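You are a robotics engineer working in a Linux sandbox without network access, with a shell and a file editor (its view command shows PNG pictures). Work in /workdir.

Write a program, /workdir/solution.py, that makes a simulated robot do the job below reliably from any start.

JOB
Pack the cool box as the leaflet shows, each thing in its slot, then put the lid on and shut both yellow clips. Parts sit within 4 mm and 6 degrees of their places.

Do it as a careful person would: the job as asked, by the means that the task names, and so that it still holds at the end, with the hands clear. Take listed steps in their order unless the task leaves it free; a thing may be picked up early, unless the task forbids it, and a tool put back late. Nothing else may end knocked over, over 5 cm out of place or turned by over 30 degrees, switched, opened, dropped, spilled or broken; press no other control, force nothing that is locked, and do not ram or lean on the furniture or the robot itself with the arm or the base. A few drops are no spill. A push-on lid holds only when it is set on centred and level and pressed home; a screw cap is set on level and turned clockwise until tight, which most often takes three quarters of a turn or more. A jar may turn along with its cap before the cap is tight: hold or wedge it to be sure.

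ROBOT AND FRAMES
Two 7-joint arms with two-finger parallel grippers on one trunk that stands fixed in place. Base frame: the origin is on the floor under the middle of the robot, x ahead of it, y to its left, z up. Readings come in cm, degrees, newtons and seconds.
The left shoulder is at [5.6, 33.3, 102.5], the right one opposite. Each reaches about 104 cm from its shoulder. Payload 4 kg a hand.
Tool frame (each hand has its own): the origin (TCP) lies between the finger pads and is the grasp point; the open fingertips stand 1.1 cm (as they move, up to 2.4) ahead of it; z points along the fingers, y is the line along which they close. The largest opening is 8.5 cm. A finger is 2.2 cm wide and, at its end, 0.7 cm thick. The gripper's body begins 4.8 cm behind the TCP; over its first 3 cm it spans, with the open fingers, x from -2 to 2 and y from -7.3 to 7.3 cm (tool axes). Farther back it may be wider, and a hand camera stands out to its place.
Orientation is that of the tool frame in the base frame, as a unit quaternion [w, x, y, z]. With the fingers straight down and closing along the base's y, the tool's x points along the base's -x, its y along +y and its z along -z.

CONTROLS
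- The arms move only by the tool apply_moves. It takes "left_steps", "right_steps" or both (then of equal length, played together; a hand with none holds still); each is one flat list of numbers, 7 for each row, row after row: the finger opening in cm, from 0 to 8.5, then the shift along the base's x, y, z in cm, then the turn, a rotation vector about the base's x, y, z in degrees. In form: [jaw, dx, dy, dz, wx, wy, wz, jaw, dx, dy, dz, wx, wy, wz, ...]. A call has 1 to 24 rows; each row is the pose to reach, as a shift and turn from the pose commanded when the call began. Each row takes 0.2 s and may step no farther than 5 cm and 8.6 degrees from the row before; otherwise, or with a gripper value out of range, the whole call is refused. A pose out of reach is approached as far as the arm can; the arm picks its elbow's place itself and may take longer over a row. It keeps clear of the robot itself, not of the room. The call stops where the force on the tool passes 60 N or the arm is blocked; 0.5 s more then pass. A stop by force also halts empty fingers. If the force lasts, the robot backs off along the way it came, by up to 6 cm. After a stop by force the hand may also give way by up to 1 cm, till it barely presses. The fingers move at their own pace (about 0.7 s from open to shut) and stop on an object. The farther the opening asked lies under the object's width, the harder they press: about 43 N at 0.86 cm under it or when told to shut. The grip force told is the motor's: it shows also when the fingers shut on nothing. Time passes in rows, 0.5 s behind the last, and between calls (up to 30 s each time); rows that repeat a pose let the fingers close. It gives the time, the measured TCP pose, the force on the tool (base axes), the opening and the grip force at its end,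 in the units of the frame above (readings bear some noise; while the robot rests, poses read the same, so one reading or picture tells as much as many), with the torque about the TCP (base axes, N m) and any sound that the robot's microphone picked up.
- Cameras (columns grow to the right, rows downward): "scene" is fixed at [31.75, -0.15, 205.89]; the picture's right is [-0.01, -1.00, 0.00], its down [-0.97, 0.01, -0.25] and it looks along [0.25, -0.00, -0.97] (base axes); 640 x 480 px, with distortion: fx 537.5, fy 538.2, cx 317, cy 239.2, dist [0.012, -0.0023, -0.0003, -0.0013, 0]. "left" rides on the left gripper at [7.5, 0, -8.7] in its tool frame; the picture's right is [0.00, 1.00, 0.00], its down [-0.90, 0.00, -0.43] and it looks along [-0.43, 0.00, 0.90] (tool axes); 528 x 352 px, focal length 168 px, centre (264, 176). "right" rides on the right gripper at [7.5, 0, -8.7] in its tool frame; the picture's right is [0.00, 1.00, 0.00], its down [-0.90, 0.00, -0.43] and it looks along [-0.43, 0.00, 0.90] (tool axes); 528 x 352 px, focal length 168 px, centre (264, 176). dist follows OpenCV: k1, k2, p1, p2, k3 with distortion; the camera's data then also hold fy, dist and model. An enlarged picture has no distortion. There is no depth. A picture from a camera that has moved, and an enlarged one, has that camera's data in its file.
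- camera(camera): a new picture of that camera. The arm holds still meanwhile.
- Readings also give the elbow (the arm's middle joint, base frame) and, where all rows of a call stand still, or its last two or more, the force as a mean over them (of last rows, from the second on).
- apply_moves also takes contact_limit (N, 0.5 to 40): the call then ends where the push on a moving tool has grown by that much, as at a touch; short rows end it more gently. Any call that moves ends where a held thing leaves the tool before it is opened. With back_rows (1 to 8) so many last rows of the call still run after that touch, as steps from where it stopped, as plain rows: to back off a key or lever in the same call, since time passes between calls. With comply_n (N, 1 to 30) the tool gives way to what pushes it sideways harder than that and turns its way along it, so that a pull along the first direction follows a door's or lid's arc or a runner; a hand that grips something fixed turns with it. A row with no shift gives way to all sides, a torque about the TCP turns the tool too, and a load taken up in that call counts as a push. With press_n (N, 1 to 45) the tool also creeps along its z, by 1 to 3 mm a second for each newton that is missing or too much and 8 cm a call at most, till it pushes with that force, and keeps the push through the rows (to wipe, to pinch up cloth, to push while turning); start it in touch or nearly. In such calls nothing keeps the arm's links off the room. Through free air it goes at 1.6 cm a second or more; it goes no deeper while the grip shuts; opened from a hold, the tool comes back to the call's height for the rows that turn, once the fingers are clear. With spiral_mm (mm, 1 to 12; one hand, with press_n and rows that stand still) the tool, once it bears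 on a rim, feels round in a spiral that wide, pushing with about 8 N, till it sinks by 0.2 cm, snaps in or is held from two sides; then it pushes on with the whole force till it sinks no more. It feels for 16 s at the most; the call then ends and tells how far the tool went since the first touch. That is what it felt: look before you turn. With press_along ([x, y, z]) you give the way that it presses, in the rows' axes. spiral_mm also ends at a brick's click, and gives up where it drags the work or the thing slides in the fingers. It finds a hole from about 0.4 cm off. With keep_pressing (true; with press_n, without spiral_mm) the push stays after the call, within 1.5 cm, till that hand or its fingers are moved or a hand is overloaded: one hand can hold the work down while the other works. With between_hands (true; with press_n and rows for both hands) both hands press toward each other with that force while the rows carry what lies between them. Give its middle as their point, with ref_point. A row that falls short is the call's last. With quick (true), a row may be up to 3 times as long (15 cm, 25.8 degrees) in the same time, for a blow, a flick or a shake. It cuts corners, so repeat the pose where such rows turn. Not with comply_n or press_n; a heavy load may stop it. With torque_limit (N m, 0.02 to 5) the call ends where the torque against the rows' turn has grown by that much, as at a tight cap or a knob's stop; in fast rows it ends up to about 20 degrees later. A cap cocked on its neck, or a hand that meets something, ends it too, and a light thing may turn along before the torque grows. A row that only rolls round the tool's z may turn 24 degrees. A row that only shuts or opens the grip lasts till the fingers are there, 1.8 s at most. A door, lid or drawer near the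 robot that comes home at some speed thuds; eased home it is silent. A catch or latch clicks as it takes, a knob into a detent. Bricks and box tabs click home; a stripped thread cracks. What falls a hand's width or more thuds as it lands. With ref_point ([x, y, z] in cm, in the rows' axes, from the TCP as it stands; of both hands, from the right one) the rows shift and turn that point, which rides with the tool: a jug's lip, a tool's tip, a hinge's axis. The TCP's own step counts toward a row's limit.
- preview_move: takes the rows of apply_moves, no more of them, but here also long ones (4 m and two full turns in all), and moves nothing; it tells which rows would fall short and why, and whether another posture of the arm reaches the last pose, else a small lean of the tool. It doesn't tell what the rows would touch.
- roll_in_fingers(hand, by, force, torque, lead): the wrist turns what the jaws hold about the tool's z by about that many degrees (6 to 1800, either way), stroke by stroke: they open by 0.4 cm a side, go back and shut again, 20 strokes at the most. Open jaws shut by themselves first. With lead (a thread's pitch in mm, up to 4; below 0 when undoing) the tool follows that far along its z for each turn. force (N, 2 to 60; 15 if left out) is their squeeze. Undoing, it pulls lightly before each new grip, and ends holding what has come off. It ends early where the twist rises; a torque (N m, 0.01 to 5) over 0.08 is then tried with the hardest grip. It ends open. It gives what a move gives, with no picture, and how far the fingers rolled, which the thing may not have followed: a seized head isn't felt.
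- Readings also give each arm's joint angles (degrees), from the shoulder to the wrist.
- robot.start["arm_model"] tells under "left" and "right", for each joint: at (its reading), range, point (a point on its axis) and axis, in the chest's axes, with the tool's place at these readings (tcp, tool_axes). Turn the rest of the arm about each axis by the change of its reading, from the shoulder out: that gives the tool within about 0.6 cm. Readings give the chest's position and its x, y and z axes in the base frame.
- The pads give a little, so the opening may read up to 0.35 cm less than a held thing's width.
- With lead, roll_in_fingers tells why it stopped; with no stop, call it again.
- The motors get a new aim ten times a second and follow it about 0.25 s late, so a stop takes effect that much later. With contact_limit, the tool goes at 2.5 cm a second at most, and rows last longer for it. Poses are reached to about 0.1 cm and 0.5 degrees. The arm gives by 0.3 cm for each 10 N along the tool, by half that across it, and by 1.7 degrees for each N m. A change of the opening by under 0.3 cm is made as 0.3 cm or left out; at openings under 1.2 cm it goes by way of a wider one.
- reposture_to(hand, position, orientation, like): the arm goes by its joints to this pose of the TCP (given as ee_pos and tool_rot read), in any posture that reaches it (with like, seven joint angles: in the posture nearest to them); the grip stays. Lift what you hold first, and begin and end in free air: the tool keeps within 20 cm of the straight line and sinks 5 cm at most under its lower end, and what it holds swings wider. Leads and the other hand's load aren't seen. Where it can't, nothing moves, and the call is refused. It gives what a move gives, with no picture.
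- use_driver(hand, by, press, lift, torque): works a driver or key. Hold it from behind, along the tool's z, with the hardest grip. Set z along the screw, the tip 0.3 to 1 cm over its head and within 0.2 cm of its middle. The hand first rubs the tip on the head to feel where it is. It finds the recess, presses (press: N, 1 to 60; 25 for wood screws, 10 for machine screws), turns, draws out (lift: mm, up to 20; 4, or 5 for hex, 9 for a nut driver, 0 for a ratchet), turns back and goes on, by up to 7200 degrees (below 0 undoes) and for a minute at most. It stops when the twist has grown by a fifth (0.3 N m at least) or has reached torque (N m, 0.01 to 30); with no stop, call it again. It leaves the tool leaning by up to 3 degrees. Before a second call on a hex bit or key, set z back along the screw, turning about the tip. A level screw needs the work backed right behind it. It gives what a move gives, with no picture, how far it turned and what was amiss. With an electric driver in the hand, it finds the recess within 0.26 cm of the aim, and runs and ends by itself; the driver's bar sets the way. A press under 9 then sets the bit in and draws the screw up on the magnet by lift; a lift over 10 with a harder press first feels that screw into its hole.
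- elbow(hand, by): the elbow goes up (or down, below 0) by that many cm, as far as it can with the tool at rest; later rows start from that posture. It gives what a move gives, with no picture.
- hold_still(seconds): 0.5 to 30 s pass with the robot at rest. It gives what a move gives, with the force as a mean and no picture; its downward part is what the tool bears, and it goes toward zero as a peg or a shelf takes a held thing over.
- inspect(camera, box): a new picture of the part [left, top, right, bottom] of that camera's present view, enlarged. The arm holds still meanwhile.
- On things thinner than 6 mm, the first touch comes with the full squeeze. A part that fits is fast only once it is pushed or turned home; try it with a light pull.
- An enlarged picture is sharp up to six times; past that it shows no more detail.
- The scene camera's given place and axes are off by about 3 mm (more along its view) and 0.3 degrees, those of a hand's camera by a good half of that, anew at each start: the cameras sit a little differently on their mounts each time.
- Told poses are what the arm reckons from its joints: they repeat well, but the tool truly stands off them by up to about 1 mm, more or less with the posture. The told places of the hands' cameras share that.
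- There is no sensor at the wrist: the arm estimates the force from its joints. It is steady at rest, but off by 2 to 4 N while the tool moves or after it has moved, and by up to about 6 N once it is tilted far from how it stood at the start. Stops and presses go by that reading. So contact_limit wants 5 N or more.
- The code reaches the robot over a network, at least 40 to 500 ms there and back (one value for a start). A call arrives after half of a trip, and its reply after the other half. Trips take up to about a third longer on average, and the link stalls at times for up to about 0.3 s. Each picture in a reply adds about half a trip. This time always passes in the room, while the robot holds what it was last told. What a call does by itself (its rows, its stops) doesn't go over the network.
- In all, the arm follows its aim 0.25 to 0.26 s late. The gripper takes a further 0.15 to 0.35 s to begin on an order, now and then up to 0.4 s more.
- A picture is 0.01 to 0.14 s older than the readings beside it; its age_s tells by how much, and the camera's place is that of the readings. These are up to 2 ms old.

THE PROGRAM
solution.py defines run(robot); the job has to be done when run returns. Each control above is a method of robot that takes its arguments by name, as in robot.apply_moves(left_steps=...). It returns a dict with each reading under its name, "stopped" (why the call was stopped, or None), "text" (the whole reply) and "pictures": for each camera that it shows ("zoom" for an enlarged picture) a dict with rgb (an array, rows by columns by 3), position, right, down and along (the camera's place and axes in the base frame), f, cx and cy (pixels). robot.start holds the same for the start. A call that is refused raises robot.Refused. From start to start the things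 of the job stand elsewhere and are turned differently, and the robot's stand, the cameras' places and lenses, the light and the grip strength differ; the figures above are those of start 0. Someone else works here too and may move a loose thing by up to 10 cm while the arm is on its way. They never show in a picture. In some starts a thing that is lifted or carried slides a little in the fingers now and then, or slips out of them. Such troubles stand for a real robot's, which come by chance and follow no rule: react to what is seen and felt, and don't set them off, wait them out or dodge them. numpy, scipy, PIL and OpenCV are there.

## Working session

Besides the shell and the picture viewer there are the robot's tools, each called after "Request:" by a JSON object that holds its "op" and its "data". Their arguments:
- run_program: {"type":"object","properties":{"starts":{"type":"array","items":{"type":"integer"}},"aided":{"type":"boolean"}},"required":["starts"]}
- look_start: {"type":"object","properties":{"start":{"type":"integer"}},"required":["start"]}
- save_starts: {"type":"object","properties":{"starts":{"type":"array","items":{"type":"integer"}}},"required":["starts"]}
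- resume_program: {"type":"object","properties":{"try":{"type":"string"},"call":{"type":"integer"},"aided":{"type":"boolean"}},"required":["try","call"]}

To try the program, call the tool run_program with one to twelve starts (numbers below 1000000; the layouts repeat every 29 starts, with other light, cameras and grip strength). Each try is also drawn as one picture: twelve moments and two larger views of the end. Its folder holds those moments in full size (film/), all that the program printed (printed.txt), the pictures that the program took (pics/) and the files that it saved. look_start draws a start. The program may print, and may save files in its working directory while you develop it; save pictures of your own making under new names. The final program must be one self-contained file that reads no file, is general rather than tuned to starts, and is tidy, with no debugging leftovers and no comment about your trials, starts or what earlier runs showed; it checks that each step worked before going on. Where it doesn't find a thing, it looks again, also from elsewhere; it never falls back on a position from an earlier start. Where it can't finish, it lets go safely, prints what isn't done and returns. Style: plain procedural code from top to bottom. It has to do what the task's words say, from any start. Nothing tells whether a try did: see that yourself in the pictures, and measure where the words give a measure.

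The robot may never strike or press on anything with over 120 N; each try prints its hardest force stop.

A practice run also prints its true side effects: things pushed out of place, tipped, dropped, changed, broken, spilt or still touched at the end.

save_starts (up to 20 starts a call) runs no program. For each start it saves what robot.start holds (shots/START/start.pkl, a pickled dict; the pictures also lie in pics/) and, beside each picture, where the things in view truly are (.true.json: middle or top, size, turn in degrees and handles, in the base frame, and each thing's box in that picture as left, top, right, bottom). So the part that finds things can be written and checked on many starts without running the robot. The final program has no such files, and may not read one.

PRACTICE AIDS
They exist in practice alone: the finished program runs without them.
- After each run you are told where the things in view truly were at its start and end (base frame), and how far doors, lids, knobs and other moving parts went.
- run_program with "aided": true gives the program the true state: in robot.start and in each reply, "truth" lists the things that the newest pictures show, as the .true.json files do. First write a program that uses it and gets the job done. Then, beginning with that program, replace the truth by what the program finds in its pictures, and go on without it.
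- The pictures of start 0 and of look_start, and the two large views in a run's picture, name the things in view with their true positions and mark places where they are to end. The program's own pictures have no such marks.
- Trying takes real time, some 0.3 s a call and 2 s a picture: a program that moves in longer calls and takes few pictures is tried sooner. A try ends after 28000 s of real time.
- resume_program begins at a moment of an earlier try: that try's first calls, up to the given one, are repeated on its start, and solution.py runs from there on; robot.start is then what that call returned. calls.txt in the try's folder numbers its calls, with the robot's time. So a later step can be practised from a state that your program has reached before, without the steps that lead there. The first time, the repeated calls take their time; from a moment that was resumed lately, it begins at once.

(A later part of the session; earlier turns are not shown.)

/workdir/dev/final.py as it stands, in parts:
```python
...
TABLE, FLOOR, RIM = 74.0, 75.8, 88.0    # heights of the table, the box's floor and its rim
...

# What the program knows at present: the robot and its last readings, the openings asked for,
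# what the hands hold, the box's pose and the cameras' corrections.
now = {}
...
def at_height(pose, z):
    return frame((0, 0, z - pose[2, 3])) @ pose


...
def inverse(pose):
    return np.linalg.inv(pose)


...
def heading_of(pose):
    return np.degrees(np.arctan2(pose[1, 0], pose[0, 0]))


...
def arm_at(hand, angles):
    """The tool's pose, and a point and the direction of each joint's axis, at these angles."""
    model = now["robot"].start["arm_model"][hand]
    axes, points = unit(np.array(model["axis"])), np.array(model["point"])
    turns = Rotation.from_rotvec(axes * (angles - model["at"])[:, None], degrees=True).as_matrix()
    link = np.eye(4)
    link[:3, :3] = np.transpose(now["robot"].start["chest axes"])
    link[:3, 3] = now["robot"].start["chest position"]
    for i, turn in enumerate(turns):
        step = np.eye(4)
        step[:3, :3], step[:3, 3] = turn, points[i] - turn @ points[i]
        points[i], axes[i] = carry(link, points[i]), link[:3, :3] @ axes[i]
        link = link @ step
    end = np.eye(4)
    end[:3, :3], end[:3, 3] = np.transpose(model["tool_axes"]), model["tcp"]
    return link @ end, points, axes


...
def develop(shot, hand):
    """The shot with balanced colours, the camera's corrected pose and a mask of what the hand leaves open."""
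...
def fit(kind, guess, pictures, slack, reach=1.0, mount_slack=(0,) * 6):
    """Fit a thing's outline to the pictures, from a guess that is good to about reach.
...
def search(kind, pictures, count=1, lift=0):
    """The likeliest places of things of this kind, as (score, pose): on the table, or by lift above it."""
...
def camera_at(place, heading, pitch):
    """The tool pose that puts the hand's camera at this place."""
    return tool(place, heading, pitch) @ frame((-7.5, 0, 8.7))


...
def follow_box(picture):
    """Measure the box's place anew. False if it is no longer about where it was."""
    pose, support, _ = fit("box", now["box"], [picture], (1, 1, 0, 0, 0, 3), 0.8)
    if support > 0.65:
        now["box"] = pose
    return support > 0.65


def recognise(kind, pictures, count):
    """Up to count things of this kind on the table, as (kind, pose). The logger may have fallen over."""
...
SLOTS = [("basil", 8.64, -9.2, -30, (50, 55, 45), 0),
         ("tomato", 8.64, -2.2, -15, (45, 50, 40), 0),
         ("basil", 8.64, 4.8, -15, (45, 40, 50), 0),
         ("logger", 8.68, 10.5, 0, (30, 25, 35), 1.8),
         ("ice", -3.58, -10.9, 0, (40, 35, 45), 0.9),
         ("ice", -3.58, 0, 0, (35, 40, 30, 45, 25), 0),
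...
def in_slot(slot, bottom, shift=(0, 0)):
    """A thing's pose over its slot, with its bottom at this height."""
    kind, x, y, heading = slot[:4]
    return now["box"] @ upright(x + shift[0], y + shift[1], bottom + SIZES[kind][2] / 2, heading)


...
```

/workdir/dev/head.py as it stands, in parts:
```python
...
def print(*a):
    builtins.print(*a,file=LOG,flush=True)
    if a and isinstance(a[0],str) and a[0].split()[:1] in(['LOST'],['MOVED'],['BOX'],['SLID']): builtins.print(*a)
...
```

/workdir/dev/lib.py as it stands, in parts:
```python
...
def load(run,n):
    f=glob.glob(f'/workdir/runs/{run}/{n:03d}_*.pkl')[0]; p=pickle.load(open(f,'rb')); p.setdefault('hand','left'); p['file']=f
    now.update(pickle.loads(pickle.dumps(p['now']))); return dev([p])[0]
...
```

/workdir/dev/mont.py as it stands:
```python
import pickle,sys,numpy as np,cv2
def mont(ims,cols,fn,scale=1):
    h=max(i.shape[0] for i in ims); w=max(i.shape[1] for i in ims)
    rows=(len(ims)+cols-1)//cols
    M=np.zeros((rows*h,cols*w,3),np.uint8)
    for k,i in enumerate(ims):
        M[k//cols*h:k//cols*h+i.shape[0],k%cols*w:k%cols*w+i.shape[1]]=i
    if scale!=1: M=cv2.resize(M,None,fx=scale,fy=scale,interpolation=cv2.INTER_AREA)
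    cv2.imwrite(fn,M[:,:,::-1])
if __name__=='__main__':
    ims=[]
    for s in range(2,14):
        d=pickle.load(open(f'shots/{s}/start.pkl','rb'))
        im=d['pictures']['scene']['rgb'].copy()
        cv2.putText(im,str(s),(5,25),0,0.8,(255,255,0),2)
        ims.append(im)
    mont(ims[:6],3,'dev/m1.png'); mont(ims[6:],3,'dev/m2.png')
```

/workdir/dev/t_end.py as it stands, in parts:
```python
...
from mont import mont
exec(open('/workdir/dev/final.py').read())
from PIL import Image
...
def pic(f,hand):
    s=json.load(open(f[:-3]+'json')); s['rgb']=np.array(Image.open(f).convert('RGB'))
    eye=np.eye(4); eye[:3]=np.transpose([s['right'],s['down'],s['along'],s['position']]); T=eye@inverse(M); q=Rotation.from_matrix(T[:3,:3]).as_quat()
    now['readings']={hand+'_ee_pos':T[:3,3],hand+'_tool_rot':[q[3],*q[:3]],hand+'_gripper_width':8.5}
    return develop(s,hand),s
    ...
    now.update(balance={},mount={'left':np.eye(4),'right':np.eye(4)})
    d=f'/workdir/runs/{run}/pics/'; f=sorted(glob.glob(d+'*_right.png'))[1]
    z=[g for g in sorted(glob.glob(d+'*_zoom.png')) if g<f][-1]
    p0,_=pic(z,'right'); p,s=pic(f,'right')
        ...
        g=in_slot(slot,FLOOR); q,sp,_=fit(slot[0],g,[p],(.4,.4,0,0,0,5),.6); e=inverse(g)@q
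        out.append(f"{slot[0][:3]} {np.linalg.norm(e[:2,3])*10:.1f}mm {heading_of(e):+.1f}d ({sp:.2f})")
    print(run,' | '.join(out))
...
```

View /workdir/runs/035_start25/film.png

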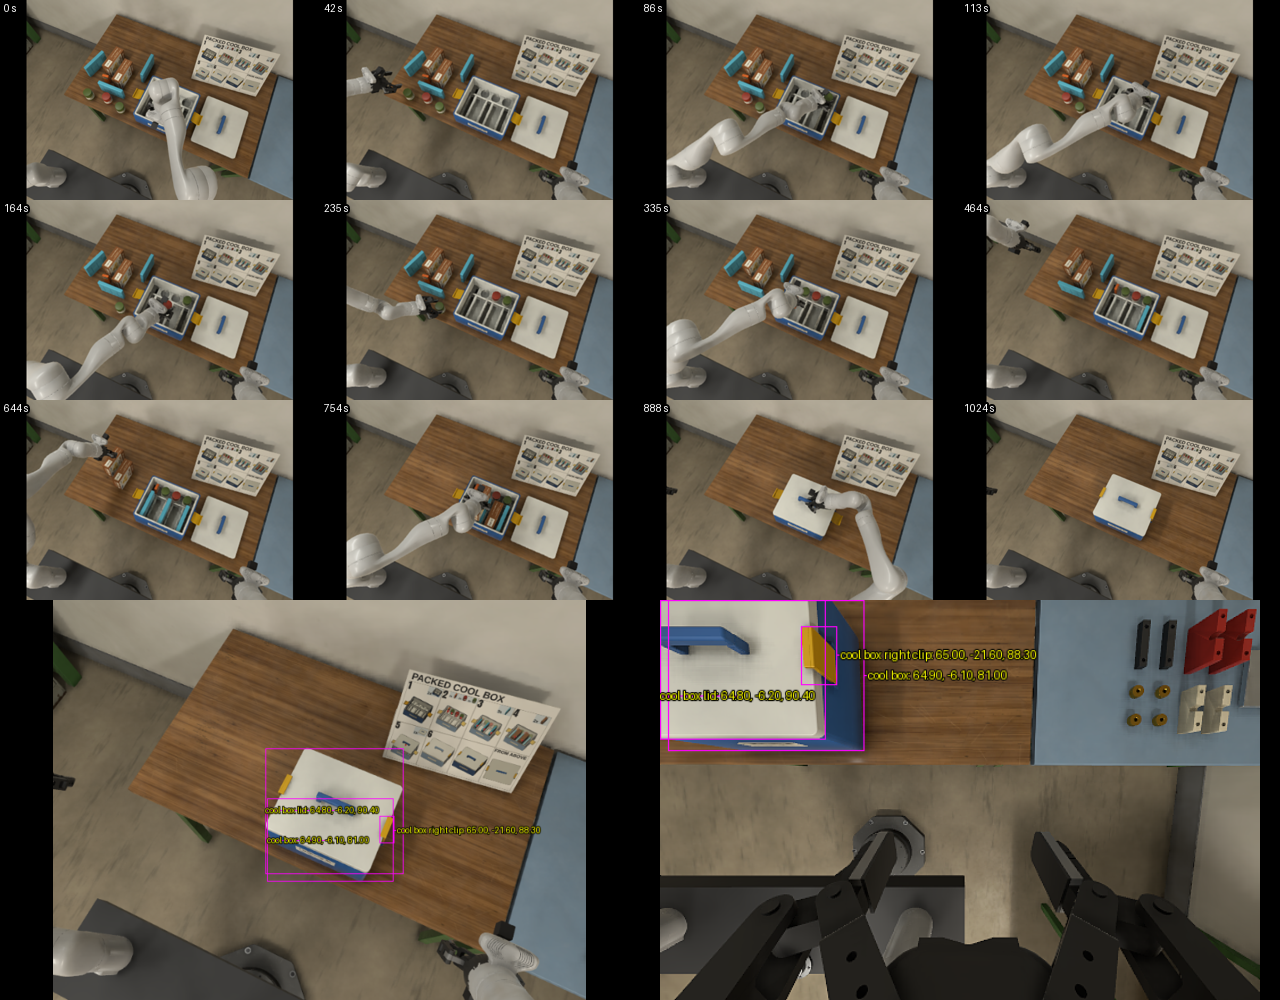

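```bash
cd /workdir/dev; cat > t_end2.py <<'EOF'
import sys,glob,json,os
from mont import mont
exec(open('/workdir/dev/final.py').read())
from PIL import Image
np.set_printoptions(precision=1,suppress=True,linewidth=200)
M=np.eye(4); M[:3,:3]=np.transpose([[0,1,0],[-0.903,0,-0.43],[-0.43,0,0.903]]); M[:3,3]=(7.5,0,-8.7)
def pic(f,hand):
    s=json.load(open(f[:-3]+'json')); s['rgb']=np.array(Image.open(f).convert('RGB'))
    eye=np.eye(4); eye[:3]=np.transpose([s['right'],s['down'],s['along'],s['position']]); T=eye@inverse(M); q=Rotation.from_matrix(T[:3,:3]).as_quat()
    now['readings']={hand+'_ee_pos':T[:3,3],hand+'_tool_rot':[q[3],*q[:3]],hand+'_gripper_width':8.5}
    return develop(s,hand),s
ims=[]
for run in sys.argv[1:]:
    now.update(balance={},mount={'left':np.eye(4),'right':np.eye(4)})
    d=f'/workdir/runs/{run}/pics/'
    Z=sorted(glob.glob(d+'*_zoom.png')); L=sorted(glob.glob(d+'*_left.png'))[1:]
    p0,_=pic(Z[0],'left'); p,s=pic(L[0],'left')
    box=at_height(fit('box',search('box',[p0])[0][1],[p0],(2,2,.5,0,0,5),1.5)[0],0)
    box,sup,m=fit('box',box,[p],(2,2,0,0,0,5),0.8,(0,0,.15,.12,.12,0)); now['mount']['left']=m; now['box']=box
    # turn of the packs on the table, from the first survey
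    ps=[pic(z,'left')[0] for z in Z[1:4]]
    print(run,'box',box[:2,3],round(heading_of(box),1),'packs on the table',[(q[:2,3],round(heading_of(q),1)) for _,q in recognise('pasta',ps,2)])
    # the pictures from above, after each thing was let go
    seats=[f for f in L if abs(json.load(open(f[:-3]+'json'))['position'][2]-112)<0.3 and f<sorted(glob.glob(d+'*_right.png'))[1]]
    out=[]
    for slot in SLOTS:
        best=None
        for f in seats:
            want=(now['box']@camera_at((slot[1]-5,0.7*slot[2],112),-10,36)@M)[:3,3]
            if np.linalg.norm(np.array(json.load(open(f[:-3]+'json'))['position'])-want)<1.0: best=f
        if best is None: out.append('?'); continue
        p,s=pic(best,'left'); follow_box(p)
        g=in_slot(slot,FLOOR); q,sp,_=fit(slot[0],g,[p],(.4,.4,0,0,0,5),.6); e=inverse(g)@q
        out.append(f"{slot[0][:3]} {np.linalg.norm(e[:2,3])*10:.1f}mm {heading_of(e):+.1f}d ({sp:.2f})")
    print('   ',' | '.join(out))
    im=s['rgb'][0:270,114:414].copy(); im=cv2.resize(im,None,fx=2,fy=2,interpolation=cv2.INTER_CUBIC); cv2.putText(im,run[9:],(5,22),0,.8,(255,0,255),2); ims.append(im)
mont(ims[-4:],2,'m1.png')
EOF
python t_end2.py 034_start{15..24} 035_start{25..28}; python - <<'EOF'
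import json
for s in (25,26,27,28):
    for cam in ('scene','left'):
        t=json.load(open(f'/workdir/shots/{s}/pics/000_{cam}.true.json'))
        t=t if isinstance(t,list) else t.get('things',t)
        for x in t:
            if 'tortel' in json.dumps(x): print(s,cam,json.dumps(x)[:330])
EOF
```

```text
034_start15 box [67.8 -4. ] -2.1 packs on the table [(array([78.4, 36.8]), np.float64(7.2)), (array([77.3, 27.6]), np.float64(-7.1))]
    bas 0.7mm +0.0d (0.75) | tom 1.5mm -0.0d (0.91) | bas 1.7mm +0.0d (0.86) | log 0.6mm -0.3d (0.85) | ice 0.2mm -0.1d (0.95) | ice 0.4mm -0.0d (0.84) | ice 2.1mm -0.2d (0.93) | pas 1.7mm -0.1d (0.62) | pas 2.2mm -0.1d (0.56)
034_start16 box [70.5 -2.5] -8.9 packs on the table [(array([76.3, 38.3]), np.float64(2.3)), (array([76.4, 29.1]), np.float64(-5.1))]
    bas 1.5mm +0.0d (0.82) | tom 1.2mm -0.0d (0.98) | bas 1.1mm -0.0d (0.87) | log 0.7mm -3.6d (0.93) | ice 1.2mm +0.4d (0.88) | ice 1.1mm -0.0d (0.78) | ice 1.0mm -0.5d (0.80) | pas 1.3mm +0.1d (0.76) | pas 1.2mm +0.6d (0.86)
034_start17 box [67.7 -4.6] -17.0 packs on the table [(array([75.7, 36.9]), np.float64(-2.7)), (array([75.4, 28.2]), np.float64(-3.3))]
    bas 1.3mm +0.0d (0.73) | tom 0.2mm +0.0d (0.97) | bas 0.4mm +0.0d (0.86) | log 0.4mm -1.6d (0.91) | ice 0.9mm -0.1d (0.81) | ice 0.7mm +0.2d (0.96) | ice 1.6mm -0.2d (0.93) | pas 1.0mm -0.3d (0.66) | pas 1.4mm -0.3d (0.63)
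034_start18 box [69.4 -2.8] 3.5 packs on the table [(array([75.4, 37.1]), np.float64(0.1)), (array([75.5, 29.6]), np.float64(-0.5))]
    bas 0.2mm -0.0d (0.79) | tom 1.4mm -0.0d (0.92) | bas 0.2mm -0.0d (0.94) | log 0.6mm +1.0d (0.62) | ice 0.5mm -0.0d (0.78) | ice 1.0mm +0.1d (0.91) | ice 0.3mm +0.1d (0.93) | pas 0.8mm +0.5d (0.72) | pas 2.2mm +0.9d (0.60)
034_start19 box [64.6 -5.3] 2.0 packs on the table [(array([75.2, 38. ]), np.float64(1.5)), (array([78.9, 28.9]), np.float64(-4.4))]
    bas 0.7mm +0.0d (0.72) | tom 1.7mm +0.0d (0.78) | bas 1.1mm +0.0d (0.80) | log 0.9mm +1.0d (0.81) | ice 1.0mm +0.2d (0.75) | ice 1.2mm +0.1d (0.87) | ice 0.6mm -0.4d (0.94) | pas 0.6mm +0.6d (0.81) | pas 2.1mm +0.2d (0.63)
034_start20 box [64.9 -3.6] -3.7 packs on the table [(array([77.4, 28.9]), np.float64(-3.8)), (array([75.2, 36.7]), np.float64(0.4))]
    bas 1.3mm +0.0d (0.81) | tom 1.4mm +0.0d (0.98) | bas 0.5mm -0.0d (0.97) | log 0.1mm -2.7d (0.97) | ice 0.8mm +0.4d (0.75) | ice 0.8mm +0.2d (0.95) | ice 0.9mm -0.1d (0.91) | pas 1.1mm +0.2d (0.88) | pas 0.5mm -0.2d (0.67)
034_start21 box [64.4 -2.8] 4.1 packs on the table [(array([74.1, 27.7]), np.float64(-4.2)), (array([80.9, 36.5]), np.float64(0.8))]
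    bas 0.7mm -0.0d (0.82) | tom 1.1mm -0.0d (0.99) | bas 0.8mm +0.0d (0.96) | log 0.8mm -0.8d (0.77) | ice 1.3mm -0.1d (0.77) | ice 0.9mm -0.1d (0.90) | ice 2.5mm +0.0d (0.95) | pas 1.1mm -0.1d (0.98) | pas 2.4mm +0.0d (0.61)
034_start22 box [71.5 -4.5] -6.3 packs on the table [(array([74.6, 27.3]), np.float64(1.5)), (array([77.7, 36.1]), np.float64(4.1))]
    bas 0.4mm -0.0d (0.82) | tom 0.8mm -0.0d (0.91) | bas 1.2mm -0.0d (0.97) | log 0.6mm -3.5d (0.86) | ice 0.8mm +1.1d (0.77) | ice 0.5mm +0.3d (0.97) | ice 0.3mm -0.4d (0.88) | pas 1.3mm -0.2d (0.71) | pas 2.0mm -1.5d (0.66)
034_start23 box [65.2 -4.1] -6.3 packs on the table [(array([74.7, 38.1]), np.float64(1.4)), (array([80. , 29.2]), np.float64(-1.1))]
    bas 1.0mm +0.0d (0.82) | tom 1.3mm +0.0d (0.86) | bas 1.3mm +0.0d (0.84) | log 0.8mm -1.2d (0.84) | ice 1.1mm +0.3d (0.88) | ice 1.0mm +0.2d (0.93) | ice 1.2mm -0.1d (0.94) | pas 1.2mm -0.0d (0.66) | pas 1.0mm -0.1d (0.66)
034_start24 box [71.1 -5.8] -6.0 packs on the table [(array([76.9, 37.3]), np.float64(-2.8)), (array([76. , 29.5]), np.float64(0.7))]
    bas 0.5mm -0.0d (0.81) | tom 0.3mm +0.0d (0.94) | bas 0.1mm -0.0d (0.97) | log 0.5mm -4.0d (0.82) | ice 0.2mm +1.1d (0.73) | ice 0.6mm +0.1d (0.98) | ice 0.3mm -0.2d (0.86) | pas 1.7mm -0.1d (0.68) | pas 0.7mm -0.5d (0.62)
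035_start25 box [65. -6.] 0.0 packs on the table [(array([80.1, 37.2]), np.float64(-5.9)), (array([74.6, 27.9]), np.float64(-2.8))]
    bas 1.0mm -0.0d (0.82) | tom 1.8mm +0.0d (0.91) | bas 2.0mm -0.0d (0.74) | log 1.0mm -2.9d (0.91) | ice 1.4mm -0.0d (0.88) | ice 0.6mm +0.0d (0.92) | ice 2.1mm -0.6d (0.93) | pas 1.3mm -0.1d (0.70) | pas 2.4mm +0.0d (0.63)
035_start26 box [65.8 -6.1] 4.8 packs on the table [(array([76.3, 37.3]), np.float64(-2.1)), (array([79.9, 29. ]), np.float64(-3.1))]
    bas 0.6mm -0.0d (0.81) | tom 1.1mm -0.0d (0.93) | bas 1.6mm +0.0d (0.88) | log 1.4mm +1.9d (0.74) | ice 0.8mm +1.1d (0.75) | ice 0.2mm +0.7d (0.97) | ice 0.6mm -0.2d (0.90) | pas 1.7mm +0.1d (0.84) | pas 0.8mm -0.1d (0.69)
035_start27 box [65.1 -6.3] -3.0 packs on the table [(array([78.6, 37.2]), np.float64(-6.3)), (array([74.2, 28.4]), np.float64(-5.9))]
    bas 2.1mm -0.0d (0.80) | tom 0.4mm +0.0d (0.86) | bas 0.9mm +0.0d (0.85) | log 0.2mm -2.1d (0.78) | ice 1.0mm +0.2d (0.92) | ice 1.1mm -0.2d (0.94) | ice 0.7mm -0.1d (0.93) | pas 0.7mm +0.9d (0.86) | pas 0.2mm +0.4d (0.90)
035_start28 box [67.8 -2.7] -1.0 packs on the table [(array([74.4, 28.2]), np.float64(6.4)), (array([75.9, 36.5]), np.float64(-2.0))]
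    bas 0.6mm +0.0d (0.73) | tom 0.6mm +0.0d (0.93) | bas 1.6mm +0.0d (0.90) | log 0.5mm -3.5d (0.92) | ice 1.9mm +1.5d (0.81) | ice 0.3mm -0.2d (0.93) | ice 1.3mm -0.6d (0.93) | pas 1.8mm -0.0d (0.98) | pas 1.0mm -0.3d (0.64)
25 scene {"name": "tortelloni pack", "centre": [74.6, 27.8, 79.5], "size": [11.0, 16.0, 5.5], "yaw": -92.0, "tilt": 90, "foot_top_z": [74.0, 85.0], "box": [203, 139, 259, 215]}
25 scene {"name": "tortelloni pack", "centre": [80.0, 37.2, 79.5], "size": [11.0, 16.0, 5.5], "yaw": -96.0, "tilt": 90, "foot_top_z": [74.0, 85.0], "box": [181, 111, 238, 185]}
25 left {"name": "tortelloni pack", "centre": [74.6, 27.8, 79.5], "size": [11.0, 16.0, 5.5], "yaw": -92.0, "tilt": 90, "foot_top_z": [74.0, 85.0], "box": [173, 265, 186, 288]}
25 left {"name": "tortelloni pack", "centre": [80.0, 37.2, 79.5], "size": [11.0, 16.0, 5.5], "yaw": -96.0, "tilt": 90, "foot_top_z": [74.0, 85.0], "box": [182, 250, 211, 307]}
26 scene {"name": "tortelloni pack", "centre": [79.7, 29.0, 79.5], "size": [11.0, 16.0, 5.5], "yaw": -94.0, "tilt": 90, "foot_top_z": [74.0, 85.0], "box": [244, 98, 304, 162]}
26 scene {"name": "tortelloni pack", "centre": [76.1, 37.3, 79.5], "size": [11.0, 16.0, 5.5], "yaw": -92.0, "tilt": 90, "foot_top_z": [74.0, 85.0], "box": [214, 86, 275, 151]}
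26 left {"name": "tortelloni pack", "centre": [79.7, 29.0, 79.5], "size": [11.0, 16.0, 5.5], "yaw": -94.0, "tilt": 90, "foot_top_z": [74.0, 85.0], "box": [241, 204, 264, 273]}
26 left {"name": "tortelloni pack", "centre": [76.1, 37.3, 79.5], "size": [11.0, 16.0, 5.5], "yaw": -92.0, "tilt": 90, "foot_top_z": [74.0, 85.0], "box": [270, 194, 298, 265]}
27 scene {"name": "tortelloni pack", "centre": [74.2, 28.4, 79.5], "size": [11.0, 16.0, 5.5], "yaw": -96.0, "tilt": 90, "foot_top_z": [74.0, 85.0], "box": [232, 139, 290, 204]}
27 scene {"name": "tortelloni pack", "centre": [78.6, 37.1, 79.5], "size": [11.0, 16.0, 5.5], "yaw": -96.0, "tilt": 90, "foot_top_z": [74.0, 85.0], "box": [217, 112, 275, 175]}
27 left {"name": "tortelloni pack", "centre": [74.2, 28.4, 79.5], "size": [11.0, 16.0, 5.5], "yaw": -96.0, "tilt": 90, "foot_top_z": [74.0, 85.0], "box": [209, 210, 239, 267]}
27 left {"name": "tortelloni pack", "centre": [78.6, 37.1, 79.5], "size": [11.0, 16.0, 5.5], "yaw": -96.0, "tilt": 90, "foot_top_z": [74.0, 85.0], "box": [245, 206, 272, 278]}
28 scene {"name": "tortelloni pack", "centre": [74.5, 28.2, 79.5], "size": [11.0, 16.0, 5.5], "yaw": -83.0, "tilt": 90, "foot_top_z": [74.0, 85.0], "box": [212, 145, 257, 225]}
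28 scene {"name": "tortelloni pack", "centre": [76.0, 36.5, 79.5], "size": [11.0, 16.0, 5.5], "yaw": -92.0, "tilt": 90, "foot_top_z": [74.0, 85.0], "box": [177, 130, 230, 209]}
28 left {"name": "tortelloni pack", "centre": [74.5, 28.2, 79.5], "size": [11.0, 16.0, 5.5], "yaw": -83.0, "tilt": 90, "foot_top_z": [74.0, 85.0], "box": [240, 216, 269, 271]}
28 left {"name": "tortelloni pack", "centre": [76.0, 36.5, 79.5], "size": [11.0, 16.0, 5.5], "yaw": -92.0, "tilt": 90, "foot_top_z": [74.0, 85.0], "box": [273, 206, 301, 274]}
```

View /workdir/dev/m1.png

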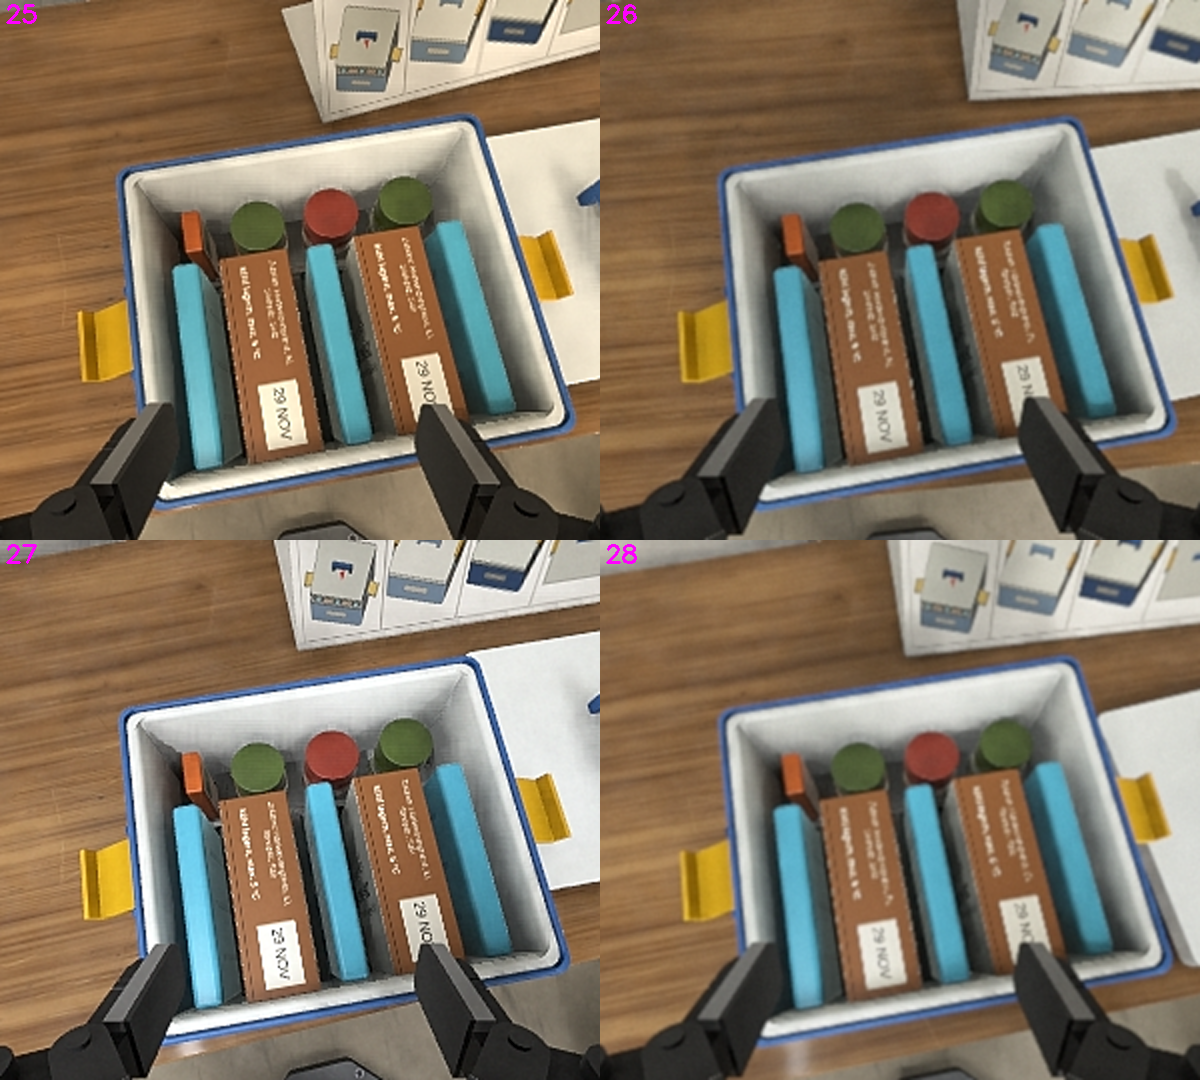

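```bash
cd /workdir; for s in 15 16 17 18 19 20 21 22 23 24; do echo "== $s"; cat runs/034_start$s/printed.txt; cmp runs/034_start$s/solution.py solution.py; done; for s in 25 26 27 28; do echo "== $s"; cat runs/035_start$s/printed.txt; cmp runs/035_start$s/solution.py solution.py; done; grep -n -i -E "truth|open\(|pickle|json|start [0-9]|debug|trial" solution.py
```

```text
== 15
The cool box is packed and shut.
== 16
The cool box is packed and shut.
== 17
Trouble: the tortelloni pack slipped out of the fingers
The cool box is packed and shut.
== 18
Trouble: the ice pack slipped out of the fingers
The cool box is packed and shut.
== 19
Trouble: the basil pesto jar is not where it was seen
The cool box is packed and shut.
== 20
The cool box is packed and shut.
== 21
The cool box is packed and shut.
== 22
Trouble: the fingers were stopped on their way to the ice pack
Trouble: the fingers were stopped on their way to the ice pack
Trouble: the tortelloni pack slipped out of the fingers
Trouble: the tortelloni pack slipped out of the fingers
The cool box is packed and shut.
== 23
Trouble: the basil pesto jar is not where it was seen
The cool box is packed and shut.
== 24
The cool box is packed and shut.
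== 25
The cool box is packed and shut.
== 26
The cool box is packed and shut.
== 27
The cool box is packed and shut.
== 28
The cool box is packed and shut.
```

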